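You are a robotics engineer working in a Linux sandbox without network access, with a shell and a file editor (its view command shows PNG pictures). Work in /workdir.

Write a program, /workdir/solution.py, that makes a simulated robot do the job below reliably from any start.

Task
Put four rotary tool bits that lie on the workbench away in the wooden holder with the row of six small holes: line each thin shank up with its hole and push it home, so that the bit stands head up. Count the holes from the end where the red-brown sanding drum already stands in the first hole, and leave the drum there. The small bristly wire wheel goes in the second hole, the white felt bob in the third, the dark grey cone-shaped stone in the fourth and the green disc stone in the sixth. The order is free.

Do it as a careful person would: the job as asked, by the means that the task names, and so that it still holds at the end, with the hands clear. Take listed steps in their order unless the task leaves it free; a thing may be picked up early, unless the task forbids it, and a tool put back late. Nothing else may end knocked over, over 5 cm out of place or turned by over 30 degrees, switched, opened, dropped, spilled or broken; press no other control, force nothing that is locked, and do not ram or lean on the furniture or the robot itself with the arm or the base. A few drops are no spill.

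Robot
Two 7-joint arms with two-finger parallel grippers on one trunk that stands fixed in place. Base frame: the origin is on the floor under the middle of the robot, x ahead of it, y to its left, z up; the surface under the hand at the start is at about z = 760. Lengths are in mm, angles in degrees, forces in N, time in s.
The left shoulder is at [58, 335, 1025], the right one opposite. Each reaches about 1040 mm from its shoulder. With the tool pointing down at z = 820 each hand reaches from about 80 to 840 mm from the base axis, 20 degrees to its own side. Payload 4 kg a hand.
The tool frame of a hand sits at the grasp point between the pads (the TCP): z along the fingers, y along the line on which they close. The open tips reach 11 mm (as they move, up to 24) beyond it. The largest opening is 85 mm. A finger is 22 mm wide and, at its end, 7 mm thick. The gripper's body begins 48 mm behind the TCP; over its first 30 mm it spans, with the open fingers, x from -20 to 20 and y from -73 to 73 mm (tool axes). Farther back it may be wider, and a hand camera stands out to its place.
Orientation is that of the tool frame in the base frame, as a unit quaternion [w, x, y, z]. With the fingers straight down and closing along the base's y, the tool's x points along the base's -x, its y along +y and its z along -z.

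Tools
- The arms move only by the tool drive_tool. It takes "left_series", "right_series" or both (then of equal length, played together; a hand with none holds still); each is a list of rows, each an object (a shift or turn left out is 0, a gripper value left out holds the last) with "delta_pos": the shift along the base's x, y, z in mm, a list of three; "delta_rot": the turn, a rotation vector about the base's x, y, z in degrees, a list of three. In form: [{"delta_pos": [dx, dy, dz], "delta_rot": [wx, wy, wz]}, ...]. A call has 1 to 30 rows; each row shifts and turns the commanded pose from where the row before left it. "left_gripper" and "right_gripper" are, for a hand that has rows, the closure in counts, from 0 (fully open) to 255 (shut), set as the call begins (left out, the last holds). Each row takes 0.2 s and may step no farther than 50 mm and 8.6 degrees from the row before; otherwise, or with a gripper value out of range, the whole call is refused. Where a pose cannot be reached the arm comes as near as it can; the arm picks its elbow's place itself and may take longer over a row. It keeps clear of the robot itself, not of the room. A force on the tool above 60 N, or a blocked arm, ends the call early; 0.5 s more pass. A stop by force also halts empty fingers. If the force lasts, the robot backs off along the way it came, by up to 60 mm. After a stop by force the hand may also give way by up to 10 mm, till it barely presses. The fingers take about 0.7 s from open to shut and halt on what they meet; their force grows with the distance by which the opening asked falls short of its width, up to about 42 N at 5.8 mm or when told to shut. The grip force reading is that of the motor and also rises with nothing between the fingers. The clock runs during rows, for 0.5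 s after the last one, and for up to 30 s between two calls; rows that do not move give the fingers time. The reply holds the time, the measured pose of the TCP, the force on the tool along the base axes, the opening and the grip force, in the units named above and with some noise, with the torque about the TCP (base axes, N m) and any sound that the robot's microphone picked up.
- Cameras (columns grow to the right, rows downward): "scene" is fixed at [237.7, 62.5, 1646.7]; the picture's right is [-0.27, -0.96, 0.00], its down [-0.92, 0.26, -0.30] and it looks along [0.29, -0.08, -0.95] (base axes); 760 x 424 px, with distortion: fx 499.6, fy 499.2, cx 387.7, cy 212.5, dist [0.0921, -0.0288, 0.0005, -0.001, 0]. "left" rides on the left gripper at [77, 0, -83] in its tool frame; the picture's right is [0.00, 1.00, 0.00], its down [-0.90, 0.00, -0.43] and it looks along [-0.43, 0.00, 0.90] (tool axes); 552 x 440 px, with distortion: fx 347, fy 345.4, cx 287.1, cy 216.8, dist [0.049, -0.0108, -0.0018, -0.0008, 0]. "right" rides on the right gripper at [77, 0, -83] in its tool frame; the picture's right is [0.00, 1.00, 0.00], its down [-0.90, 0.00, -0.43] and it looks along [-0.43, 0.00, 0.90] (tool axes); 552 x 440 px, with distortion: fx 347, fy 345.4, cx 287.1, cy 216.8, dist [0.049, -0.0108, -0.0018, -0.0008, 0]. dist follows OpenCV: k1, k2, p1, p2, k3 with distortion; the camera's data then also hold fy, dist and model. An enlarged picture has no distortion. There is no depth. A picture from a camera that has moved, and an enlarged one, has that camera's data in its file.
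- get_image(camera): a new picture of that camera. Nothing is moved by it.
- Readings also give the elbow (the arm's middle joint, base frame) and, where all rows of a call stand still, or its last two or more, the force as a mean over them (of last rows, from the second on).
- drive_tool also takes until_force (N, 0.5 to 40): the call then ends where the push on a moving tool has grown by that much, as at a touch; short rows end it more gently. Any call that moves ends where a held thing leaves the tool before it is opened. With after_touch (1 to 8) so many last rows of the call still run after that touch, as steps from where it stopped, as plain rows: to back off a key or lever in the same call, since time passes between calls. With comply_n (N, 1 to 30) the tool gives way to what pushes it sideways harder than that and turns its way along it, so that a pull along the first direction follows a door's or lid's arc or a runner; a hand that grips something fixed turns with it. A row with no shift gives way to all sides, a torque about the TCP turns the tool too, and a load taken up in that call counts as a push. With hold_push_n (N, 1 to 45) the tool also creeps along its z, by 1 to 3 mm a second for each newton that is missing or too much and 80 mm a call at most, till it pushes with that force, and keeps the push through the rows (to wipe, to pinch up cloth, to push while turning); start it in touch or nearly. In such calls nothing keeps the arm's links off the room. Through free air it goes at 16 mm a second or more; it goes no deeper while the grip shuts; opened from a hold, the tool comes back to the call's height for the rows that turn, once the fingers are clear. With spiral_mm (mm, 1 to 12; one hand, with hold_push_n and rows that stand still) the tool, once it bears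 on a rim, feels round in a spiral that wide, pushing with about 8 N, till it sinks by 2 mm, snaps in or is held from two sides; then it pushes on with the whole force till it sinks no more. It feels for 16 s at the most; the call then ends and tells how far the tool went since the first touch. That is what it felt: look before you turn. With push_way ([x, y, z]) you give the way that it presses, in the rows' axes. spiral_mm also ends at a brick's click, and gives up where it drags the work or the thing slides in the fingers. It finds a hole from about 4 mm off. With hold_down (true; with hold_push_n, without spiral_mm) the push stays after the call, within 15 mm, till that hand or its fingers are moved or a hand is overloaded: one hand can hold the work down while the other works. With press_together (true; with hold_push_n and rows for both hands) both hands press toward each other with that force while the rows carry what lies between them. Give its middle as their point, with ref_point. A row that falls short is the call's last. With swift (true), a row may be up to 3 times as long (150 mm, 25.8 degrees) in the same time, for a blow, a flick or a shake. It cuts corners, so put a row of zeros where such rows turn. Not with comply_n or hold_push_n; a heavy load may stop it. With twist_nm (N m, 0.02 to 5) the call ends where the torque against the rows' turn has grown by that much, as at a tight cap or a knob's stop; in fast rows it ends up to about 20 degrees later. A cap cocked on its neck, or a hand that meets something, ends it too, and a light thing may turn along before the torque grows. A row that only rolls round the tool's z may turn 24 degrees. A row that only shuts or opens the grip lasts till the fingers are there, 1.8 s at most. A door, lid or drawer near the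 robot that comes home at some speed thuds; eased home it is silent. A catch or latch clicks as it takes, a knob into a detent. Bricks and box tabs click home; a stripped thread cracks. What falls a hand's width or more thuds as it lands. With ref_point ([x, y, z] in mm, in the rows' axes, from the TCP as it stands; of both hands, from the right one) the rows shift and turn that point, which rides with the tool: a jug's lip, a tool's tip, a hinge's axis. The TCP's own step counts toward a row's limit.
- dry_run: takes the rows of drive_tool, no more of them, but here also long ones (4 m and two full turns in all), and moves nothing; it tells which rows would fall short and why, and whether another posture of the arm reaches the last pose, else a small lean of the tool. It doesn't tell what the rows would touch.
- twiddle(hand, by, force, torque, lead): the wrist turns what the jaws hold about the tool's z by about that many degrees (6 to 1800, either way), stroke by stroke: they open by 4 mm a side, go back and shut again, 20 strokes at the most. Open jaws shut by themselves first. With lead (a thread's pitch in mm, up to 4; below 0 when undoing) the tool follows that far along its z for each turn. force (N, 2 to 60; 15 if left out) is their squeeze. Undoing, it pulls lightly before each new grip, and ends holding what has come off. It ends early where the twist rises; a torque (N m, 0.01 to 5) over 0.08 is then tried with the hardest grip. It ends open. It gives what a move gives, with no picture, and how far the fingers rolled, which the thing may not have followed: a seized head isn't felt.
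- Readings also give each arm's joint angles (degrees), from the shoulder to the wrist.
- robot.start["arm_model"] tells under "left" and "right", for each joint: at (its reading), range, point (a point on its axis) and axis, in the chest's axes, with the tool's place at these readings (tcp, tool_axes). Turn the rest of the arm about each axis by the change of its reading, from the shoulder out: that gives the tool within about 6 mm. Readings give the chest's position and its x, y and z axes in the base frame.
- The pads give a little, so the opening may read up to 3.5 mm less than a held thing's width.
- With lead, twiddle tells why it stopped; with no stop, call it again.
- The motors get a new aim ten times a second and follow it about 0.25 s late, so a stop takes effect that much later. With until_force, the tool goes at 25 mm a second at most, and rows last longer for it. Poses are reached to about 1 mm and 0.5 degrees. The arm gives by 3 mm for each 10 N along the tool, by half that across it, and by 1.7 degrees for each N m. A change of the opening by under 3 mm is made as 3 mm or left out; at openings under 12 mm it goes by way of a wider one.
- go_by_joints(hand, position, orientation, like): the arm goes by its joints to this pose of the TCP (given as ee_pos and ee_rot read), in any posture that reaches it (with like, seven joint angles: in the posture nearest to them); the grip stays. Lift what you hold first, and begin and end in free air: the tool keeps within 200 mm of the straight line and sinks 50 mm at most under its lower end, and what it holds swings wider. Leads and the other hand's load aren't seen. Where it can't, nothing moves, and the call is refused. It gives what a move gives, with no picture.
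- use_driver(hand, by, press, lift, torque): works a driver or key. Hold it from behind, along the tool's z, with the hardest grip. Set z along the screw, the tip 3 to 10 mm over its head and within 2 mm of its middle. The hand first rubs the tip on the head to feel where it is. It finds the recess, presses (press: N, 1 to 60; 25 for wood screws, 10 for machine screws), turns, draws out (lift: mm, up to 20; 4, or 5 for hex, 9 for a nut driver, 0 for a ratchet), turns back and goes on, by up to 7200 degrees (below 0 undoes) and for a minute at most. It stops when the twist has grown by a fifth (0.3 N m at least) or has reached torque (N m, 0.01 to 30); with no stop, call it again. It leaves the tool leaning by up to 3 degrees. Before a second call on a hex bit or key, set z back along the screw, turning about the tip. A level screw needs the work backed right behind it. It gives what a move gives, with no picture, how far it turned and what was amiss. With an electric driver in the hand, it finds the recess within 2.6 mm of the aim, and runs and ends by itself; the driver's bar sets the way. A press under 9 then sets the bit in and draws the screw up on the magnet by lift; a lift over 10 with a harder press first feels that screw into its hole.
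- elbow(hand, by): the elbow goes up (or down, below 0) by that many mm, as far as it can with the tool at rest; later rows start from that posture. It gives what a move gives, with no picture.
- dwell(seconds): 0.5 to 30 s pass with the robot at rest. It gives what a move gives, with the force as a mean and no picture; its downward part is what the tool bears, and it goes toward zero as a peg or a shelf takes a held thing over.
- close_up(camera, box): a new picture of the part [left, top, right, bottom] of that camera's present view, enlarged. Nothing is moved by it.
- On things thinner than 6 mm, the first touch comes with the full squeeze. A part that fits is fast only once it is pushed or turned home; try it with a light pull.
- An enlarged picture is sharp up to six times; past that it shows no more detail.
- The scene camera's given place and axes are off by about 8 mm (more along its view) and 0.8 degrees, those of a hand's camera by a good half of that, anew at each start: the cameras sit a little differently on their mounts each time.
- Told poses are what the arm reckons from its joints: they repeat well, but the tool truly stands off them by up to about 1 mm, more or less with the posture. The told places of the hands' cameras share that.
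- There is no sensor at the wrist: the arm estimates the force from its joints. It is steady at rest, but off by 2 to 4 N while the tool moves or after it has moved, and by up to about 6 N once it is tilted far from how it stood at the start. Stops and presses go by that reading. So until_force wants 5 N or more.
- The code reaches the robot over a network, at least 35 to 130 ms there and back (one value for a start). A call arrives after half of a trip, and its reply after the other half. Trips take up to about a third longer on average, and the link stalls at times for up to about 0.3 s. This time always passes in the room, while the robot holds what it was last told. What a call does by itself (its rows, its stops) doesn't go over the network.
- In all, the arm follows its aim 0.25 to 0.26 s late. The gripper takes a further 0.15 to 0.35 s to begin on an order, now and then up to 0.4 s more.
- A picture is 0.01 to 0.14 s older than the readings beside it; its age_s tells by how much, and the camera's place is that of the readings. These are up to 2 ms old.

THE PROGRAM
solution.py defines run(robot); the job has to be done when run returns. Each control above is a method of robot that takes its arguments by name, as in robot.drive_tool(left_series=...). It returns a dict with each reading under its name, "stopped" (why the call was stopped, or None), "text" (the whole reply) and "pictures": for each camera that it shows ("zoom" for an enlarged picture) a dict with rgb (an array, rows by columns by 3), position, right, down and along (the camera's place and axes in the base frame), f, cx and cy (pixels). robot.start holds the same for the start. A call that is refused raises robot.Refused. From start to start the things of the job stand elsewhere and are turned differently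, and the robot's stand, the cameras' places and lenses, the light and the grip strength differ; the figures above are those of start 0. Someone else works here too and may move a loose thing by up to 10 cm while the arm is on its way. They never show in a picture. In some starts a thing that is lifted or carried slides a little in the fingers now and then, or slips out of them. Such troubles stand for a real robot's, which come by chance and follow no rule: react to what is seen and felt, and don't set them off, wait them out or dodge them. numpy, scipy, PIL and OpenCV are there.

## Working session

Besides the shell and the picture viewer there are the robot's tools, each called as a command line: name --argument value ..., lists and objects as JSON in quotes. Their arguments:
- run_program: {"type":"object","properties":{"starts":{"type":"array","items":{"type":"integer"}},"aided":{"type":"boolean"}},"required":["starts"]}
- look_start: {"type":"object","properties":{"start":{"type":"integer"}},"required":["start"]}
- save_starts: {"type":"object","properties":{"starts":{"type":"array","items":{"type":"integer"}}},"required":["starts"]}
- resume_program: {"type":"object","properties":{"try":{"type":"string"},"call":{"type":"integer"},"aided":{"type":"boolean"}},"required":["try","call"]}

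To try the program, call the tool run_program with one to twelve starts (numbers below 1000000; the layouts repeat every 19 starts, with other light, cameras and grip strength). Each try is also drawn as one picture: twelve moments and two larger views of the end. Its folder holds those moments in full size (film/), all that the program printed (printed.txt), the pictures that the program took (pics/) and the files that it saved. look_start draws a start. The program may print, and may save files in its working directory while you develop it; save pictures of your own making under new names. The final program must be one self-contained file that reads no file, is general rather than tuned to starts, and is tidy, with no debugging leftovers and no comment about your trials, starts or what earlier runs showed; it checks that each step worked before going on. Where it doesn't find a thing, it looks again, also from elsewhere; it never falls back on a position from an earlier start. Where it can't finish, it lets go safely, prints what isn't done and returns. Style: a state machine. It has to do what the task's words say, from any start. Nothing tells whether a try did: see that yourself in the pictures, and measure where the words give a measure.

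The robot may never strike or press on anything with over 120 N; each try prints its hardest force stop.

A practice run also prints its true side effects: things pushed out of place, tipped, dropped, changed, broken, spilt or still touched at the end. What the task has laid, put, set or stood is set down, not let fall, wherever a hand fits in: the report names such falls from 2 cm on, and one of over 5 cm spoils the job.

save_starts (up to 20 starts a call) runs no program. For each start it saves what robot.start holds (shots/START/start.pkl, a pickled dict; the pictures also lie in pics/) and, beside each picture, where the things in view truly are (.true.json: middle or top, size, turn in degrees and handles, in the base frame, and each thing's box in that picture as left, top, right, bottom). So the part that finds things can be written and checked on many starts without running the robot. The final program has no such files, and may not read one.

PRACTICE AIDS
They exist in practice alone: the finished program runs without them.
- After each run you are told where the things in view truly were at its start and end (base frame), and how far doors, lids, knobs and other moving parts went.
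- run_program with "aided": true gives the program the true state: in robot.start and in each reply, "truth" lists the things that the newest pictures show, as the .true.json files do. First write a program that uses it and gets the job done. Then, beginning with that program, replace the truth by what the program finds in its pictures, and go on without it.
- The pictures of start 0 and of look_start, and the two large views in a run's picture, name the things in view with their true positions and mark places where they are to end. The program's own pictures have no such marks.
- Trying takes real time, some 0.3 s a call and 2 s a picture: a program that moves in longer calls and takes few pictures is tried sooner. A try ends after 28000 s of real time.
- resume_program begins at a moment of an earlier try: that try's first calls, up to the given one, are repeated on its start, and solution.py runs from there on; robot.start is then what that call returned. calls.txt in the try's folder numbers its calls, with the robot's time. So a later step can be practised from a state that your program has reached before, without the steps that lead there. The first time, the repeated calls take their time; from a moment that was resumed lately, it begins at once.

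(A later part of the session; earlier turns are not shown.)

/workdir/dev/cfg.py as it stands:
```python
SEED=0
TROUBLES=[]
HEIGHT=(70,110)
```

```bash
cd /workdir; cat dev/wrap.py; cat dev/stub.py; cat dev/summ.py
```

```text
"""dev logging around sol"""
import sys,pickle,time; sys.path.insert(0,'/workdir/dev')
import sol
from sol import *
np.set_printoptions(precision=2,suppress=True,linewidth=200)
LOG=open('log.txt','w'); REC=[]; N=[0]; T={}
def log(*a): print(*a,file=LOG,flush=True)
_print=print
def both(*a): log('##',*a); _print(*a)
sol.print=both
_call=Link.call
def call(self,control,**kw):
    N[0]+=1
    r=_call(self,control,**kw)
    for t in r.get('truth',[]): T[t['name']]=t
    if control in('drive_tool','go_by_joints','elbow'):
        side=kw.get('hand') or ('left' if 'left_series' in kw else 'right')
        opt={k:v for k,v in kw.items() if not k.endswith('series') and k not in('position','orientation','like')}
        ax=Rotation.from_quat(np.roll(r[side+'_ee_rot'],-1)).as_matrix()
        log(N[0],'t%.1f'%r['time'],control[:5],side[0],len(kw.get(side+'_series',[])),opt,np.array(r[side+'_ee_pos']),np.round(heading_and_pitch(ax)),'gap',r[side+'_finger_gap'],'F',np.array(r[side+'_contact_force']),'J',np.round(r[side+'_joint angles']).astype(int),r['stopped'] or '', 'SOUND '+r['text'][r['text'].lower().find('sound'):][:80] if 'sound' in r['text'].lower() else '')
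    elif control=='dry_run':
        if 'fall short' in r['text']: log(N[0],'dry',r['text'][:200].replace('\n',' '))
    else: log(N[0],control,kw)
    return r
Link.call=call
_fit=sol.fit_bit
def fit(kind,pics,guess,slack,**k):
    b,m=_fit(kind,pics,guess,slack,**k); log('  fit',kind.name,len(pics),b.head,'az %.0f el %.0f'%(azimuth(b.axis),b.elevation),[('%.2f %.2f'%(x.sharpness,x.shank)) for x in m]); return b,m
sol.fit_bit=fit
_sp=sol.shank_plane
def sp(view,bit,stretch):
    r=_sp(view,bit,stretch); REC.append(dict(n=N[0],rgb=view.rgb.astype(np.uint8),cam=(view.camera.position,view.camera.axes),f=view.focal,mid=view.middle,kind=bit.kind.hole,head=bit.head,axis=bit.axis,stretch=stretch,res=r)); pickle.dump(REC,open('shank.pkl','wb')); return r
sol.shank_plane=sp
_cal=sol.calibrate
def cal(s,h):
    r=_cal(s,h); log('  cal',len(s),r); return r
sol.calibrate=cal
_m=Matcher.match
_off=Eyes.offset
def off(arm,bit):
    ms=[]
    def m(self,k,a): r=_m(self,k,a); ms.append(r); return r
    Matcher.match=m; r=None
    try: r=_off(arm,bit)
    finally: Matcher.match=_m; log('  offset',r,'%.2f %.2f'%(ms[0].sharpness,ms[0].shank))
    return r
Eyes.offset=staticmethod(off)
_boh=sol.bit_over_hole
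def boh(bit,hole,normals,misses):
    s=_boh(bit,hole,normals,misses); log('  seen dhead',s.head-bit.head,'dtip',s.tip-bit.tip,'tip',s.tip-hole,'tilt %.1f'%angle_between(s.axis,UP),'plain',[round(r['res'][1],2) for r in REC[-2:]]); return s
sol.bit_over_hole=boh
_fh=sol.find_holder
def fh(view,centre,reach,heads,last):
    h=_fh(view,centre,reach,heads,last); log('  holder',h,None if h is None else [round(head_contrast(view,h,k),2) for k in heads]); return h
sol.find_holder=fh
import functools
def state(name):
    f=getattr(Job,name)
    @functools.wraps(f)
    def g(self):
        log('==',name,self.kind.name if self.kind else '', ('tip %s'%(self.carried.tip-self.hole)) if name in('push_home','let_go') else ('grip %s %s %s'%(self.grip.pose.position,np.round(heading_and_pitch(self.grip.pose.axes)),self.heading)) if name=='take' else '')
        return f(self)
    setattr(Job,name,g)
for n in 'prepare find take carry line_up push_home let_go verify recover replan set_down nudge inspect finish give_up'.split():
    if hasattr(Job,n): state(n)

# ---- practice-only trouble maker, by dev/cfg.py
import cfg, traceback
_init=Job.__init__
def init(self,robot):
    _init(self,robot)
    self.rng=np.random.default_rng(int(abs(robot.start['left_ee_pos'][0]*10+robot.start['right_ee_pos'][1]*1000))+cfg.SEED); self.spoilt=Counter()
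Job.__init__=init
_carry=Job.carry
def carry(self):
    rng=self.rng
    if self.spoilt[self.kind]<1:
        self.spoilt[self.kind]+=1
        what=rng.choice(cfg.TROUBLES); log('!! trouble',what)
        if what in('near','far','top'):
            off={'near':[rng.choice([-1,-1,1])*rng.uniform(30,55),rng.uniform(-100,100)],'top':[rng.uniform(-12,12),rng.uniform(-90,90)],'far':[rng.uniform(-150,60),rng.uniform(-220,280)]}[what]
            spot=self.bench.middle+[*off,rng.uniform(*cfg.HEIGHT)]
            for _ in range(200):
                pose=holding(self.grip.held,spot,rng.uniform(-180,180),rng.uniform(-30,90))
                if self.arm.kinematics.ease(pose)>8 and self.bench.headroom(pose,40)>15 and clearance(pose,40,self.bench.solids(self.kind))>8: break
            else: return _carry(self)
            self.arm.travel(pose); log('!! drop at',self.carried.head,self.carried.axis); self.arm.set_opening(40.); raise Setback('practice drop')
        if what=='relay': return self.set_down
        if what=='holder':
            w=self.watcher; self.step_aside(); side=rng.choice([-1,1]); y=rng.uniform(-45,45)
            p=Pose(self.bench.middle+[-45*side,y,FINGERTIP+4],attitude(0,75)); d=rng.uniform(30,60)
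            if min(w.kinematics.ease(p),w.kinematics.ease(p.shifted([side*d,0,0])))>5:
                w.set_opening(1.); w.travel(p.shifted(UP*80)); w.feel(p,6,4); w.feel(p.shifted([side*d,0,0]),10,4); w.move(w.aim.shifted([-side*10,0,0])); w.rise_to(TRAVEL_Z); w.set_opening(85.); w.park()
    return _carry(self)
carry.__name__='carry'
if cfg.TROUBLES: Job.carry=carry
import sys; sys.path.insert(0,'/workdir/dev')
import wrap
from sol import run
import sys,glob,re
for d in sorted(glob.glob(f'/workdir/runs/{sys.argv[1]}*')):
    L=open(d+'/log.txt').read().split('\n'); out=[]
    st=''
    for i,l in enumerate(L):
        if l.startswith('=='): st=l.split()[1]; 
        if l.startswith('!!') or l.startswith('== nudge') or l.startswith('== set_down'): out.append(l[:80])
        if l.startswith('## ') and 'stands in' not in l: out.append(l[3:90])
        if l.startswith('  seen'):
            v=[float(x) for x in re.search(r'dtip \[(.*?)\]',l).group(1).split()]; t=float(re.search(r'tilt ([\d.]+)',l).group(1))
            if max(map(abs,v))>3.5 or t>3: out.append(l[2:110])
        if l.startswith('== push_home'):
            n=0
            for m in L[i+1:]:
                if m.startswith('=='): break
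                n+= "until_force': 6" in m
            if n>1: out.append(f'rim x{n-1} '+l[13:])
        if l.startswith('  offset') and ('None' in l or max(abs(float(x)) for x in re.search(r'\[(.*?)\]',l).group(1).split())>1.8): out.append(l[2:])
        if 'SOUND' in l: out.append(st+' '+l.split()[0]+' '+l[l.index('SOUND'):][:60])
    nf=sum(l.startswith('== find') for l in L)
    print(d.split('/')[-1],'pics',sum('close_up' in l for l in L),'swings',sum(' go_by ' in l for l in L),'finds',nf,'inspects',sum(l.startswith('== inspect') for l in L))
    for o in out: print('    ',o)
```

```bash
cd /workdir; cp dev/stub.py solution.py; printf "SEED=0\nTROUBLES=['holder','relay']\nHEIGHT=(70,110)\n" > dev/cfg.py; cat dev/cfg.py
```

```text
SEED=0
TROUBLES=['holder','relay']
HEIGHT=(70,110)
```

run_program --starts '[76,77,78]'

```text
start 76: the program ran to its end; ended at 723 s after 440 calls; force stops 0; side effects: bit block was pushed out of place; picture: runs/027_start76/film.png
truly, at the start (base frame, mm): wire brush wheel middle [463.0, 25.0, 779.0], turned -126.0 degrees; bit holder second hole top [640.0, 148.0, 765.0], turned -90.0 degrees; felt polishing bob middle [520.0, 120.0, 766.0], turned 0.0 degrees; bit holder third hole top [640.0, 116.0, 765.0], turned -90.0 degrees; cone grinding stone middle [555.0, 0.0, 765.0], turned -90.0 degrees; bit holder fourth hole top [640.0, 84.0, 765.0], turned -90.0 degrees; disc grinding stone middle [598.0, -120.0, 766.0], turned -90.0 degrees; bit holder sixth hole top [640.0, 20.0, 765.0], turned -90.0 degrees; sanding drum middle [640.0, 180.0, 786.0], turned -90.0 degrees; bit holder middle [640.0, 100.0, 771.0], turned -90.0 degrees; wood scrap middle [705.0, -220.0, 769.0], turned -70.0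 degrees; rotary tool speed dial middle [804.0, 39.0, 816.0], turned to 120.0 degrees (shut 0.0, open 180.0); engraving burr middle [529.0, -400.0, 762.0], turned -90.0 degrees; rotary tool power switch middle [812.0, 6.0, 815.0], slid to 0.0 (shut 0.0, open 13.0); rotary tool cord middle [776.0, 448.0, 767.0]; drill bit middle [571.0, -410.0, 761.0], turned -90.0 degrees
truly, at the end (base frame, mm): wire brush wheel middle [704.0, 150.0, 784.0], turned 143.0 degrees; bit holder second hole top [704.0, 150.0, 765.0], turned -91.0 degrees; felt polishing bob middle [705.0, 119.0, 785.0], turned -143.0 degrees; bit holder third hole top [704.0, 118.0, 765.0], turned -91.0 degrees; cone grinding stone middle [705.0, 88.0, 791.0], turned -6.0 degrees; bit holder fourth hole top [703.0, 86.0, 765.0], turned -91.0 degrees; disc grinding stone middle [702.0, 22.0, 784.0], turned -7.0 degrees; bit holder sixth hole top [702.0, 22.0, 765.0], turned -91.0 degrees; pencil middle [480.0, -500.0, 764.0], turned -90.0 degrees; engraving burr middle [529.0, -400.0, 762.0], turned -90.0 degrees; drill bit middle [571.0, -410.0, 761.0], turned -90.0 degrees; g clamp screw bar middle [693.0, -534.0, 771.0], turned to 0.0 degrees (shut 0.0, open -200.0); g clamp pad middle [693.0, -609.0, 771.0], slid to 0.0 (shut -39.0, open 39.0); pine offcut middle [710.0, -360.0, 769.0], turned -87.0 degrees; g clamp middle [722.0, -608.0, 771.0], turned -90.0 degrees; rotary tool cord middle [776.0, 448.0, 767.0]
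truly, parts that move: rotary tool speed dial turns from 0 (shut) to 180 (open) degrees: 120 at the start, 120 to 120 on the way, 120 at the end; rotary tool power switch slides from 0 (shut) to 13 (open) mm: 0 at the start, 0 to 0 on the way, 0 at the end; shaft lock button slides from 0 (shut) to 3 (open) mm: -0 at the start, -0 to -0 on the way, -0 at the end; g clamp screw bar turns from 0 (shut) to -200 (open) degrees: 0 at the start, 0 to 0 on the way, 0 at the end; g clamp pad slides from -39 (shut) to 39 (open) mm: 0 at the start, 0 to 0 on the way, 0 at the end; depth guide thumb screw turns from 0 (shut) to 180 (open) degrees: 0 at the start, 0 to 0 on the way, 0 at the end; depth guide bell slides from 0 (shut) to 12 (open) mm: -0 at the start, -0 to -0 on the way, -0 at the end
carry: the holder is not where it was
the wire wheel stands in hole 2
the felt bob stands in hole 3
carry: the holder is not where it was
the cone stone stands in hole 4
carry: the holder is not where it was
the disc stone stands in hole 6

start 77: the program ran to its end; ended at 742 s after 510 calls; force stops 0; side effects: none; picture: runs/027_start77/film.png
truly, at the start (base frame, mm): wire brush wheel middle [513.0, 194.0, 779.0], turned -141.0 degrees; bit holder second hole top [590.0, 48.0, 765.0], turned -90.0 degrees; felt polishing bob middle [470.0, 20.0, 766.0], turned 0.0 degrees; bit holder third hole top [590.0, 16.0, 765.0], turned -90.0 degrees; cone grinding stone middle [505.0, -100.0, 765.0], turned -90.0 degrees; bit holder fourth hole top [590.0, -16.0, 765.0], turned -90.0 degrees; disc grinding stone middle [548.0, -220.0, 766.0], turned -90.0 degrees; bit holder sixth hole top [590.0, -80.0, 765.0], turned -90.0 degrees; sanding drum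 middle [590.0, 80.0, 786.0], turned -90.0 degrees; bit holder middle [590.0, 0.0, 771.0], turned -90.0 degrees; wood scrap middle [655.0, -320.0, 769.0], turned -70.0 degrees; depth guide thumb screw middle [789.0, -202.0, 819.0], turned to 0.0 degrees (shut 0.0, open 180.0); rotary tool power switch middle [762.0, -94.0, 815.0], slid to 0.0 (shut 0.0, open 13.0); shaft lock button middle [782.0, -174.0, 806.0], slid to -0.0 (shut 0.0, open 3.0); rotary tool speed dial middle [754.0, -61.0, 816.0], turned to 120.0 degrees (shut 0.0, open 180.0); depth guide middle [789.0, -200.0, 789.0], turned -166.0 degrees
truly, at the end (base frame, mm): wire brush wheel middle [561.0, 52.0, 784.0], turned 86.0 degrees; bit holder second hole top [561.0, 53.0, 765.0], turned -106.0 degrees; felt polishing bob middle [552.0, 22.0, 785.0], turned -164.0 degrees; bit holder third hole top [552.0, 22.0, 765.0], turned -106.0 degrees; cone grinding stone middle [542.0, -9.0, 790.0], turned -143.0 degrees; bit holder fourth hole top [543.0, -9.0, 765.0], turned -106.0 degrees; disc grinding stone middle [526.0, -71.0, 784.0], turned -37.0 degrees; bit holder sixth hole top [526.0, -70.0, 765.0], turned -106.0 degrees; drill bit middle [521.0, -510.0, 761.0], turned -90.0 degrees; engraving burr middle [479.0, -500.0, 762.0], turned -90.0 degrees; pencil middle [430.0, -600.0, 764.0], turned -90.0 degrees; pine offcut middle [660.0, -460.0, 769.0], turned -87.0 degrees; g clamp screw bar middle [643.0, -634.0, 771.0], turned to 0.0 degrees (shut 0.0, open -200.0); wood scrap middle [655.0, -320.0, 769.0], turned -70.0 degrees; rotary tool cord middle [726.0, 347.0, 767.0]; g clamp pad middle [643.0, -709.0, 771.0], slid to 0.0 (shut -39.0, open 39.0)
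truly, parts that move: depth guide thumb screw turns from 0 (shut) to 180 (open) degrees: 0 at the start, 0 to 0 on the way, 0 at the end; rotary tool power switch slides from 0 (shut) to 13 (open) mm: 0 at the start, 0 to 0 on the way, 0 at the end; shaft lock button slides from 0 (shut) to 3 (open) mm: -0 at the start, -0 to -0 on the way, -0 at the end; rotary tool speed dial turns from 0 (shut) to 180 (open) degrees: 120 at the start, 120 to 120 on the way, 120 at the end; depth guide bell slides from 0 (shut) to 12 (open) mm: -0 at the start, -0 to -0 on the way, -0 at the end; g clamp screw bar turns from 0 (shut) to -200 (open) degrees: 0 at the start, 0 to 0 on the way, 0 at the end; g clamp pad slides from -39 (shut) to 39 (open) mm: 0 at the start, 0 to 0 on the way, 0 at the end
the wire wheel stands in hole 2
carry: the holder is not where it was
the felt bob stands in hole 3
the cone stone stands in hole 4
the disc stone stands in hole 6

start 78: the program ran to its end; ended at 692 s after 436 calls; force stops 0; side effects: none; picture: runs/027_start78/film.png
truly, at the start (base frame, mm): wire brush wheel middle [586.0, 14.0, 779.0], turned -109.0 degrees; bit holder second hole top [640.0, 98.0, 765.0], turned -90.0 degrees; felt polishing bob middle [520.0, 70.0, 766.0], turned 0.0 degrees; bit holder third hole top [640.0, 66.0, 765.0], turned -90.0 degrees; cone grinding stone middle [555.0, -50.0, 765.0], turned -90.0 degrees; bit holder fourth hole top [640.0, 34.0, 765.0], turned -90.0 degrees; disc grinding stone middle [598.0, -170.0, 766.0], turned -90.0 degrees; bit holder sixth hole top [640.0, -30.0, 765.0], turned -90.0 degrees; sanding drum middle [640.0, 130.0, 786.0], turned -90.0 degrees; bit holder middle [640.0,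 50.0, 771.0], turned -90.0 degrees; engraving burr middle [529.0, -450.0, 762.0], turned -90.0 degrees; wood scrap middle [705.0, -270.0, 769.0], turned -70.0 degrees; drill bit middle [571.0, -460.0, 761.0], turned -90.0 degrees; rotary tool cord middle [776.0, 397.0, 767.0]; pine offcut middle [710.0, -410.0, 769.0], turned -87.0 degrees; pencil middle [480.0, -550.0, 764.0], turned -90.0 degrees
truly, at the end (base frame, mm): wire brush wheel middle [608.0, 93.0, 785.0], turned -172.0 degrees; bit holder second hole top [607.0, 94.0, 765.0], turned -79.0 degrees; felt polishing bob middle [613.0, 62.0, 785.0], turned -177.0 degrees; bit holder third hole top [612.0, 62.0, 765.0], turned -79.0 degrees; cone grinding stone middle [618.0, 30.0, 791.0], turned 7.0 degrees; bit holder fourth hole top [618.0, 31.0, 765.0], turned -79.0 degrees; disc grinding stone middle [630.0, -32.0, 784.0], turned 13.0 degrees; bit holder sixth hole top [630.0, -32.0, 765.0], turned -79.0 degrees; engraving burr middle [529.0, -450.0, 762.0], turned -90.0 degrees; pencil middle [480.0, -550.0, 764.0], turned -90.0 degrees; drill bit middle [571.0, -460.0, 761.0], turned -90.0 degrees; g clamp screw bar middle [693.0, -584.0, 771.0], turned to 0.0 degrees (shut 0.0, open -200.0); pine offcut middle [710.0, -410.0, 769.0], turned -87.0 degrees; g clamp pad middle [693.0, -659.0, 771.0], slid to 0.0 (shut -39.0, open 39.0); rotary tool cord middle [776.0, 397.0, 767.0]; g clamp middle [722.0, -658.0, 771.0], turned -90.0 degrees
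truly, parts that move: rotary tool speed dial turns from 0 (shut) to 180 (open) degrees: 120 at the start, 120 to 120 on the way, 120 at the end; rotary tool power switch slides from 0 (shut) to 13 (open) mm: 0 at the start, 0 to 0 on the way, 0 at the end; shaft lock button slides from 0 (shut) to 3 (open) mm: -0 at the start, -0 to -0 on the way, -0 at the end; depth guide thumb screw turns from 0 (shut) to 180 (open) degrees: 0 at the start, 0 to 0 on the way, 0 at the end; g clamp screw bar turns from 0 (shut) to -200 (open) degrees: 0 at the start, 0 to 0 on the way, 0 at the end; depth guide bell slides from 0 (shut) to 12 (open) mm: -0 at the start, -0 to -0 on the way, -0 at the end; g clamp pad slides from -39 (shut) to 39 (open) mm: 0 at the start, 0 to 0 on the way, 0 at the end
the wire wheel stands in hole 2
the felt bob stands in hole 3
carry: the holder is not where it was
the cone stone stands in hole 4
the disc stone stands in hole 6
```

```bash
cd /workdir; python3 dev/summ.py 027; printf "SEED=1\nTROUBLES=['near','far','top']\nHEIGHT=(50,100)\n" > dev/cfg.py
```

```text
027_start76 pics 77 swings 2 finds 5 inspects 1
     !! trouble holder
     carry: the holder is not where it was
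     !! trouble relay
     == set_down felt bob 
     seen dhead [0.2  0.21 0.01] dtip [-0.1   2.21  0.07] tip [-0.12  2.05 11.66] tilt 3.4 plain [0.63, 0.6]
     rim x1 felt bob tip [ 0.02 -0.85 10.85]
     !! trouble holder
     carry: the holder is not where it was
     !! trouble holder
     carry: the holder is not where it was
027_start77 pics 112 swings 1 finds 8 inspects 1
     !! trouble relay
     == set_down wire wheel 
     seen dhead [ 0.34 -3.38 -0.2 ] dtip [ 0.3  -1.18 -0.14] tip [ 1.44 -0.58 10.8 ] tilt 3.4 plain [0.57, 0.66]
     rim x1 wire wheel tip [-0.02 -0.59 10.33]
     offset [ 1.01 -1.95 -0.  ] 0.90 0.63
     !! trouble holder
     carry: the holder is not where it was
     == nudge cone stone 
     !! trouble relay
     == set_down cone stone 
     rim x3 cone stone tip [ 0.03 -0.25 11.13]
     seen dhead [ 0.09 -0.23 -0.  ] dtip [-2.71 -0.77  0.11] tip [-3.6  -1.6  10.44] tilt 4.2 plain [0.86, 0.88]
     !! trouble relay
     == set_down disc stone 
     rim x1 disc stone tip [ 0.23  0.46 10.65]
027_start78 pics 80 swings 3 finds 7 inspects 1
     !! trouble relay
     == set_down wire wheel 
     !! trouble relay
     == set_down felt bob 
     rim x1 felt bob tip [-0.92  0.42 10.52]
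     !! trouble holder
     carry: the holder is not where it was
     !! trouble relay
     == set_down disc stone 
```

run_program --starts '[79,80,81,82]'

```text
start 79: the program ran to its end; ended at 2696 s after 3080 calls; force stops 0; side effects: none; picture: runs/028_start79/film.png
truly, at the start (base frame, mm): wire brush wheel middle [353.0, 324.0, 779.0], turned -56.0 degrees; bit holder second hole top [590.0, 148.0, 765.0], turned -90.0 degrees; felt polishing bob middle [470.0, 120.0, 766.0], turned 0.0 degrees; bit holder third hole top [590.0, 116.0, 765.0], turned -90.0 degrees; cone grinding stone middle [505.0, 0.0, 765.0], turned -90.0 degrees; bit holder fourth hole top [590.0, 84.0, 765.0], turned -90.0 degrees; disc grinding stone middle [548.0, -120.0, 766.0], turned -90.0 degrees; bit holder sixth hole top [590.0, 20.0, 765.0], turned -90.0 degrees; sanding drum middle [590.0, 180.0, 786.0], turned -90.0 degrees; wood scrap middle [655.0, -220.0, 769.0], turned -70.0 degrees; rotary tool cord middle [726.0, 447.0, 767.0]; depth guide thumb screw middle [789.0, -102.0, 819.0], turned to 0.0 degrees (shut 0.0, open 180.0); shaft lock button middle [782.0, -74.0, 806.0], slid to -0.0 (shut 0.0, open 3.0); depth guide bell middle [793.0, -119.0, 793.0], slid to -0.0 (shut 0.0, open 12.0); depth guide middle [789.0, -100.0, 789.0], turned -166.0 degrees; pine offcut middle [660.0, -360.0, 769.0], turned -87.0 degrees
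truly, at the end (base frame, mm): wire brush wheel middle [589.0, 147.0, 784.0], turned -158.0 degrees; bit holder second hole top [590.0, 148.0, 765.0], turned -90.0 degrees; felt polishing bob middle [590.0, 116.0, 785.0], turned 168.0 degrees; bit holder third hole top [590.0, 116.0, 765.0], turned -90.0 degrees; cone grinding stone middle [590.0, 82.0, 791.0], turned -157.0 degrees; bit holder fourth hole top [590.0, 84.0, 765.0], turned -90.0 degrees; disc grinding stone middle [728.0, -28.0, 766.0], turned -171.0 degrees; bit holder sixth hole top [590.0, 20.0, 765.0], turned -90.0 degrees; drill bit middle [521.0, -410.0, 761.0], turned -90.0 degrees; pencil middle [430.0, -500.0, 764.0], turned -90.0 degrees; engraving burr middle [479.0, -400.0, 762.0], turned -90.0 degrees; g clamp screw bar middle [643.0, -534.0, 771.0], turned to 0.0 degrees (shut 0.0, open -200.0); g clamp pad middle [643.0, -609.0, 771.0], slid to 0.0 (shut -39.0, open 39.0); pine offcut middle [660.0, -360.0, 769.0], turned -87.0 degrees; g clamp middle [672.0, -608.0, 771.0], turned -90.0 degrees; rotary tool cord middle [726.0, 447.0, 767.0]
truly, parts that move: depth guide thumb screw turns from 0 (shut) to 180 (open) degrees: 0 at the start, 0 to 0 on the way, 0 at the end; shaft lock button slides from 0 (shut) to 3 (open) mm: -0 at the start, -0 to -0 on the way, -0 at the end; depth guide bell slides from 0 (shut) to 12 (open) mm: -0 at the start, -0 to -0 on the way, -0 at the end; rotary tool speed dial turns from 0 (shut) to 180 (open) degrees: 120 at the start, 120 to 120 on the way, 120 at the end; g clamp screw bar turns from 0 (shut) to -200 (open) degrees: 0 at the start, 0 to 0 on the way, 0 at the end; rotary tool power switch slides from 0 (shut) to 13 (open) mm: 0 at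 the start, 0 to 0 on the way, -0 at the end; g clamp pad slides from -39 (shut) to 39 (open) mm: 0 at the start, 0 to 0 on the way, 0 at the end
carry: practice drop
the wire wheel stands in hole 2
carry: practice drop
find: the felt bob was not found
find: the felt bob was not found
find: the felt bob was not found
find: the felt bob was not found
carry: practice drop
the cone stone stands in hole 4
carry: practice drop
take: the fingers met something on their way down
take: the fingers met something on their way down
take: the fingers met something on their way down
take: the fingers met something on their way down
find: the felt bob was not found
find: the felt bob was not found
the felt bob stands in hole 3
take: the fingers met something on their way down
take: the fingers met something on their way down
take: the fingers met something on their way down
take: the fingers met something on their way down
take: the fingers met something on their way down
not done: the disc stone is not in hole 6

start 80: the program ran to its end; ended at 642 s after 438 calls; force stops 0; side effects: none; picture: runs/028_start80/film.png
truly, at the start (base frame, mm): wire brush wheel middle [377.0, -22.0, 779.0], turned -75.0 degrees; bit holder second hole top [590.0, 48.0, 765.0], turned -90.0 degrees; felt polishing bob middle [470.0, 20.0, 766.0], turned 0.0 degrees; bit holder third hole top [590.0, 16.0, 765.0], turned -90.0 degrees; cone grinding stone middle [505.0, -100.0, 765.0], turned -90.0 degrees; bit holder fourth hole top [590.0, -16.0, 765.0], turned -90.0 degrees; disc grinding stone middle [548.0, -220.0, 766.0], turned -90.0 degrees; bit holder sixth hole top [590.0, -80.0, 765.0], turned -90.0 degrees; sanding drum middle [590.0, 80.0, 786.0],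 turned -90.0 degrees; bit holder middle [590.0, 0.0, 771.0], turned -90.0 degrees; wood scrap middle [655.0, -320.0, 769.0], turned -70.0 degrees; rotary tool power switch middle [762.0, -94.0, 815.0], slid to 0.0 (shut 0.0, open 13.0); depth guide thumb screw middle [789.0, -202.0, 819.0], turned to 0.0 degrees (shut 0.0, open 180.0); shaft lock button middle [782.0, -174.0, 806.0], slid to -0.0 (shut 0.0, open 3.0); rotary tool speed dial middle [754.0, -61.0, 816.0], turned to 120.0 degrees (shut 0.0, open 180.0); rotary tool middle [763.0, -97.0, 786.0], turned -166.0 degrees
truly, at the end (base frame, mm): wire brush wheel middle [590.0, 46.0, 784.0], turned -167.0 degrees; bit holder second hole top [590.0, 47.0, 765.0], turned -90.0 degrees; felt polishing bob middle [591.0, 14.0, 785.0], turned 64.0 degrees; bit holder third hole top [590.0, 15.0, 765.0], turned -90.0 degrees; cone grinding stone middle [590.0, -15.0, 790.0], turned -118.0 degrees; bit holder fourth hole top [590.0, -17.0, 765.0], turned -90.0 degrees; disc grinding stone middle [589.0, -82.0, 784.0], turned 146.0 degrees; bit holder sixth hole top [590.0, -81.0, 765.0], turned -90.0 degrees; drill bit middle [521.0, -510.0, 761.0], turned -90.0 degrees; engraving burr middle [479.0, -500.0, 762.0], turned -90.0 degrees; pencil middle [430.0, -600.0, 764.0], turned -90.0 degrees; pine offcut middle [660.0, -460.0, 769.0], turned -87.0 degrees; g clamp screw bar middle [643.0, -634.0, 771.0], turned to 0.0 degrees (shut 0.0, open -200.0); wood scrap middle [655.0, -320.0, 769.0], turned -70.0 degrees; rotary tool cord middle [726.0, 347.0, 767.0]; g clamp pad middle [643.0, -709.0, 771.0], slid to 0.0 (shut -39.0, open 39.0)
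truly, parts that move: rotary tool power switch slides from 0 (shut) to 13 (open) mm: 0 at the start, 0 to 0 on the way, 0 at the end; depth guide thumb screw turns from 0 (shut) to 180 (open) degrees: 0 at the start, 0 to 0 on the way, 0 at the end; shaft lock button slides from 0 (shut) to 3 (open) mm: -0 at the start, -0 to -0 on the way, -0 at the end; rotary tool speed dial turns from 0 (shut) to 180 (open) degrees: 120 at the start, 120 to 120 on the way, 120 at the end; g clamp screw bar turns from 0 (shut) to -200 (open) degrees: 0 at the start, 0 to 0 on the way, 0 at the end; g clamp pad slides from -39 (shut) to 39 (open) mm: 0 at the start, 0 to 0 on the way, 0 at the end; depth guide bell slides from 0 (shut) to 12 (open) mm: -0 at the start, -0 to -0 on the way, -0 at the end
carry: practice drop
the wire wheel stands in hole 2
carry: practice drop
the felt bob stands in hole 3
carry: practice drop
the cone stone stands in hole 4
carry: practice drop
the disc stone stands in hole 6

start 81: the program ran to its end; ended at 1338 s after 1591 calls; force stops 0; side effects: none; picture: runs/028_start81/film.png
truly, at the start (base frame, mm): wire brush wheel middle [552.0, 378.0, 779.0], turned 63.0 degrees; bit holder second hole top [590.0, 148.0, 765.0], turned -90.0 degrees; felt polishing bob middle [470.0, 120.0, 766.0], turned 0.0 degrees; bit holder third hole top [590.0, 116.0, 765.0], turned -90.0 degrees; cone grinding stone middle [505.0, 0.0, 765.0], turned -90.0 degrees; bit holder fourth hole top [590.0, 84.0, 765.0], turned -90.0 degrees; disc grinding stone middle [548.0, -120.0, 766.0], turned -90.0 degrees; bit holder sixth hole top [590.0, 20.0, 765.0], turned -90.0 degrees; sanding drum middle [590.0, 180.0, 786.0], turned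 -90.0 degrees; bit holder middle [590.0, 100.0, 771.0], turned -90.0 degrees; rotary tool cord middle [726.0, 448.0, 767.0]; wood scrap middle [655.0, -220.0, 769.0], turned -70.0 degrees; rotary tool speed dial middle [754.0, 39.0, 816.0], turned to 120.0 degrees (shut 0.0, open 180.0); rotary tool power switch middle [762.0, 6.0, 815.0], slid to 0.0 (shut 0.0, open 13.0); depth guide thumb screw middle [789.0, -102.0, 819.0], turned to 0.0 degrees (shut 0.0, open 180.0); shaft lock button middle [782.0, -74.0, 806.0], slid to -0.0 (shut 0.0, open 3.0)
truly, at the end (base frame, mm): wire brush wheel middle [590.0, 148.0, 785.0], turned -67.0 degrees; bit holder second hole top [590.0, 147.0, 765.0], turned -90.0 degrees; felt polishing bob middle [589.0, 116.0, 785.0], turned 132.0 degrees; bit holder third hole top [590.0, 115.0, 765.0], turned -90.0 degrees; cone grinding stone middle [590.0, 84.0, 791.0], turned -82.0 degrees; bit holder fourth hole top [590.0, 83.0, 765.0], turned -90.0 degrees; disc grinding stone middle [589.0, 18.0, 784.0], turned 108.0 degrees; bit holder sixth hole top [589.0, 19.0, 765.0], turned -90.0 degrees; drill bit middle [521.0, -410.0, 761.0], turned -90.0 degrees; pencil middle [430.0, -500.0, 764.0], turned -90.0 degrees; engraving burr middle [479.0, -400.0, 762.0], turned -90.0 degrees; g clamp screw bar middle [643.0, -534.0, 771.0], turned to 0.0 degrees (shut 0.0, open -200.0); g clamp pad middle [643.0, -609.0, 771.0], slid to 0.0 (shut -39.0, open 39.0); pine offcut middle [660.0, -360.0, 769.0], turned -87.0 degrees; g clamp middle [672.0, -608.0, 771.0], turned -90.0 degrees; rotary tool cord middle [726.0, 448.0, 767.0]
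truly, parts that move: rotary tool speed dial turns from 0 (shut) to 180 (open) degrees: 120 at the start, 120 to 120 on the way, 120 at the end; rotary tool power switch slides from 0 (shut) to 13 (open) mm: 0 at the start, 0 to 0 on the way, 0 at the end; depth guide thumb screw turns from 0 (shut) to 180 (open) degrees: 0 at the start, 0 to 0 on the way, 0 at the end; shaft lock button slides from 0 (shut) to 3 (open) mm: -0 at the start, -0 to -0 on the way, -0 at the end; g clamp screw bar turns from 0 (shut) to -200 (open) degrees: 0 at the start, 0 to 0 on the way, 0 at the end; depth guide bell slides from 0 (shut) to 12 (open) mm: -0 at the start, -0 to -0 on the way, -0 at the end; g clamp pad slides from -39 (shut) to 39 (open) mm: 0 at the start, 0 to 0 on the way, 0 at the end
carry: practice drop
take: the wire wheel is not where it was
take: the fingers met something on their way down
nudge: the fingers do not get at the wire wheel
take: the wire wheel is not where it was
carry: practice drop
the felt bob stands in hole 3
take: the fingers met something on their way down
carry: practice drop
the cone stone stands in hole 4
carry: practice drop
the disc stone stands in hole 6
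the wire wheel stands in hole 2

start 82: the program ran to its end; ended at 1106 s after 696 calls; force stops 0; side effects: none; picture: runs/028_start82/film.png
truly, at the start (base frame, mm): wire brush wheel middle [526.0, 294.0, 779.0], turned 3.0 degrees; bit holder second hole top [590.0, 98.0, 765.0], turned -90.0 degrees; felt polishing bob middle [470.0, 70.0, 766.0], turned 0.0 degrees; bit holder third hole top [590.0, 66.0, 765.0], turned -90.0 degrees; cone grinding stone middle [505.0, -50.0, 765.0], turned -90.0 degrees; bit holder fourth hole top [590.0, 34.0, 765.0], turned -90.0 degrees; disc grinding stone middle [548.0, -170.0, 766.0], turned -90.0 degrees; bit holder sixth hole top [590.0, -30.0, 765.0], turned -90.0 degrees; sanding drum middle [590.0, 130.0, 786.0], turned -90.0 degrees; wood scrap middle [655.0, -270.0, 769.0], turned -70.0 degrees; bit holder middle [590.0, 50.0, 771.0], turned -90.0 degrees; depth guide thumb screw middle [789.0, -152.0, 819.0], turned to 0.0 degrees (shut 0.0, open 180.0); shaft lock button middle [782.0, -124.0, 806.0], slid to -0.0 (shut 0.0, open 3.0); rotary tool power switch middle [762.0, -44.0, 815.0], slid to 0.0 (shut 0.0, open 13.0); rotary tool speed dial middle [754.0, -11.0, 816.0], turned to 120.0 degrees (shut 0.0, open 180.0); depth guide middle [789.0, -150.0, 789.0], turned -166.0 degrees
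truly, at the end (base frame, mm): wire brush wheel middle [489.0, 53.0, 779.0], turned -117.0 degrees; bit holder second hole top [592.0, 98.0, 765.0], turned -91.0 degrees; felt polishing bob middle [593.0, 66.0, 785.0], turned -173.0 degrees; bit holder third hole top [592.0, 66.0, 765.0], turned -91.0 degrees; cone grinding stone middle [590.0, 34.0, 791.0], turned 35.0 degrees; bit holder fourth hole top [591.0, 34.0, 765.0], turned -91.0 degrees; disc grinding stone middle [591.0, -30.0, 784.0], turned 26.0 degrees; bit holder sixth hole top [591.0, -30.0, 765.0], turned -91.0 degrees; drill bit middle [521.0, -460.0, 761.0], turned -90.0 degrees; engraving burr middle [479.0, -450.0, 762.0], turned -90.0 degrees; pencil middle [430.0, -550.0, 764.0], turned -90.0 degrees; g clamp screw bar middle [643.0, -584.0, 771.0], turned to 0.0 degrees (shut 0.0, open -200.0); pine offcut middle [660.0, -410.0, 769.0], turned -87.0 degrees; g clamp pad middle [643.0, -659.0, 771.0], slid to 0.0 (shut -39.0, open 39.0); rotary tool cord middle [726.0, 397.0, 767.0]; g clamp middle [672.0, -658.0, 771.0], turned -90.0 degrees
truly, parts that move: depth guide thumb screw turns from 0 (shut) to 180 (open) degrees: 0 at the start, 0 to 0 on the way, 0 at the end; shaft lock button slides from 0 (shut) to 3 (open) mm: -0 at the start, -0 to -0 on the way, -0 at the end; rotary tool power switch slides from 0 (shut) to 13 (open) mm: 0 at the start, 0 to 0 on the way, 0 at the end; rotary tool speed dial turns from 0 (shut) to 180 (open) degrees: 120 at the start, 120 to 120 on the way, 120 at the end; g clamp screw bar turns from 0 (shut) to -200 (open) degrees: 0 at the start, 0 to 0 on the way, 0 at the end; depth guide bell slides from 0 (shut) to 12 (open) mm: -0 at the start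, -0 to -0 on the way, -0 at the end; g clamp pad slides from -39 (shut) to 39 (open) mm: 0 at the start, 0 to 0 on the way, 0 at the end
carry: practice drop
carry: practice drop
the felt bob stands in hole 3
carry: practice drop
the cone stone stands in hole 4
carry: practice drop
the disc stone stands in hole 6
not done: the wire wheel is not in hole 2
```

```bash
cd /workdir; grep -nE "^(==|##|!!|  fit|  offset)" runs/028_start82/log.txt | cut -c1-170 | sed -n 1,110p
```

```text
1:== prepare  
48:  fit cone stone 1 [515.17 -48.9  779.37] az 2 el 41 ['0.87 0.59']
50:  fit felt bob 1 [463.89  51.63 780.4 ] az -88 el -6 ['0.90 0.64']
53:  fit disc stone 1 [ 558.98 -165.98  780.73] az 0 el 18 ['0.89 0.78']
64:  fit wire wheel 1 [537.91 291.63 781.91] az -27 el 88 ['0.87 0.03']
65:== find wire wheel 
69:  fit wire wheel 1 [532.5  289.6  780.71] az -5 el -63 ['0.85 0.51']
73:  fit wire wheel 2 [525.72 294.07 798.32] az 12 el 81 ['0.89 0.02', '0.85 0.05']
74:  fit wire wheel 2 [525.79 294.08 797.91] az 12 el 81 ['0.89 0.02', '0.86 0.03']
75:== take wire wheel grip [525.79 294.08 815.5 ] [-150.   90.] 90.05678853000903
79:  offset [ 0.01 -0.01 -0.  ] 0.85 0.02
86:!! trouble near
93:!! drop at [557.95 124.78 858.99] [-0.7  -0.52  0.48]
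95:## carry: practice drop
96:== recover wire wheel 
102:== find wire wheel 
109:  fit wire wheel 1 [411.57  71.62 781.07] az 3 el 26 ['0.76 0.13']
114:  fit wire wheel 2 [405.2   71.34 761.92] az -148 el 79 ['0.79 0.00', '0.78 0.04']
115:== nudge wire wheel 
124:== recover wire wheel 
131:== find wire wheel 
135:  fit wire wheel 1 [397.9   14.29 781.53] az -129 el 11 ['0.76 0.12']
138:  fit wire wheel 2 [405.67  23.79 760.93] az -4 el 76 ['0.82 0.00', '0.81 0.01']
139:== nudge wire wheel 
148:== recover wire wheel 
154:== find wire wheel 
158:  fit wire wheel 1 [440.9   -9.34 781.19] az -126 el 14 ['0.75 0.12']
163:  fit wire wheel 2 [447.07  -0.91 762.19] az 8 el 75 ['0.81 0.00', '0.81 0.03']
164:== nudge wire wheel 
172:== recover wire wheel 
178:== find wire wheel 
182:  fit wire wheel 1 [481.42  -8.5  781.51] az -125 el 16 ['0.76 0.10']
185:  fit wire wheel 2 [487.24  -0.15 761.38] az 4 el 77 ['0.81 0.00', '0.81 0.01']
186:== nudge wire wheel 
195:== recover wire wheel 
201:== find felt bob 
205:  fit felt bob 1 [464.67  60.02 781.88] az -96 el 29 ['0.85 0.72']
210:  fit felt bob 2 [470.42  54.38 766.52] az -85 el -2 ['0.89 0.79', '0.90 0.64']
211:== take felt bob grip [471.06  47.03 788.28] [-85. 120.] 90.14572027914224
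216:  offset [ 1.58 -0.59 -0.  ] 0.85 0.72
224:!! trouble top
228:!! drop at [583.99 -30.33 834.14] [0.68 0.28 0.68]
230:## carry: practice drop
231:== recover felt bob 
237:== find felt bob 
242:  fit felt bob 1 [582.41 -23.61 803.21] az 23 el 11 ['0.87 0.74']
246:  fit felt bob 2 [588.   -29.54 788.09] az 24 el 14 ['0.89 0.85', '0.91 0.77']
247:== take felt bob grip [588.   -29.54 808.  ] [-156.   90.] None
251:  offset [-1.27  0.53 -0.  ] 0.81 0.73
258:== set_down felt bob 
272:== find felt bob 
279:  fit felt bob 1 [447.13  12.99 781.25] az -4 el 14 ['0.85 0.55']
283:  fit felt bob 2 [453.2   16.92 767.1 ] az 1 el -0 ['0.89 0.65', '0.90 0.64']
284:== take felt bob grip [458.53  16.99 788.4 ] [  1. 115.] 90.00093456196724
291:  offset [ 1.54  0.03 -0.  ] 0.74 0.72
299:== carry felt bob 
307:== line_up felt bob 
318:== push_home felt bob tip [ 0.08 -0.5  11.57]
321:== let_go felt bob tip [  0.41  -0.29 -15.98]
328:== verify felt bob 
334:  fit felt bob 1 [589.84  65.85 802.79] az -144 el 77 ['0.92 0.49']
337:  fit felt bob 2 [589.67  65.98 801.85] az -179 el 85 ['0.92 0.02', '0.90 0.16']
338:  fit felt bob 2 [589.81  65.84 801.43] az 180 el 85 ['0.91 0.01', '0.91 0.16']
339:## the felt bob stands in hole 3
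340:== find cone stone 
346:  fit cone stone 1 [515.57 -52.66 780.3 ] az -4 el 24 ['0.83 0.58']
349:  fit cone stone 2 [522.04 -49.26 768.3 ] az 0 el 12 ['0.84 0.65', '0.85 0.68']
350:== take cone stone grip [521.23 -49.27 787.54] [  0. 100.] 90.00093456196724
357:  offset [ 0.87  0.   -0.  ] 0.84 0.66
365:!! trouble top
369:!! drop at [595.69  98.23 844.91] [0.04 0.8  0.6 ]
371:## carry: practice drop
372:== recover cone stone 
379:== find cone stone 
385:  fit cone stone 1 [595.65 103.58 801.81] az 99 el 12 ['0.76 0.76']
389:  fit cone stone 2 [600.01 107.09 792.09] az 98 el 9 ['0.80 0.80', '0.91 0.73']
390:== take cone stone grip [600.01 107.09 808.13] [98. 90.] None
393:  offset [-0.05  0.45 -0.  ] 0.88 0.81
400:== set_down cone stone 
413:== find cone stone 
417:  fit cone stone 1 [406.77  38.57 780.3 ] az -5 el 18 ['0.83 0.60']
420:  fit cone stone 2 [411.03  43.84 769.3 ] az -1 el 13 ['0.87 0.67', '0.85 0.63']
421:== take cone stone grip [411.95  43.83 788.03] [ -1. 105.] 90.0836895479757
427:  offset [ 0.83 -0.01 -0.  ] 0.86 0.66
435:== carry cone stone 
443:== line_up cone stone 
449:== push_home cone stone tip [ 0.47  0.03 11.03]
452:== let_go cone stone tip [  0.5    0.29 -16.15]
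459:== verify cone stone 
463:  fit cone stone 1 [589.71  30.64 803.49] az -56 el -50 ['0.92 0.41']
466:  fit cone stone 2 [588.2   32.53 807.67] az -57 el -47 ['0.91 0.24', '0.76 0.42']
467:  fit cone stone 2 [587.79  32.6  808.19] az -164 el 83 ['0.93 0.26', '0.92 0.24']
468:## the cone stone stands in hole 4
469:== find disc stone 
473:  fit disc stone 1 [ 561.64 -174.12  781.24] az -1 el 16 ['0.86 0.70']
476:  fit disc stone 2 [ 566.24 -170.35  769.84] az 0 el 15 ['0.91 0.78', '0.91 0.74']
477:== take disc stone grip [ 565.25 -170.35  788.38] [  0. 100.] 90.0836895479757
481:  offset [-0.01  0.5   0.  ] 0.90 0.61
489:!! trouble top
493:!! drop at [592.81  96.86 818.99] [-0.    0.27  0.96]
495:## carry: practice drop
496:== recover disc stone 
503:== find disc stone 
509:  fit disc stone 1 [591.44 115.42 803.54] az 88 el 14 ['0.86 0.83']
513:  fit disc stone 2 [596.8  119.51 791.68] az 87 el 13 ['0.89 0.89', '0.75 0.75']
514:== take disc stone grip [596.8  119.51 809.94] [-93.  90.] None
518:  offset [ 0.46 -0.94 -0.  ] 0.86 0.86
525:== set_down disc stone 
539:== find disc stone 
545:  fit disc stone 1 [407.41  44.22 781.  ] az 0 el 16 ['0.88 0.64']
```

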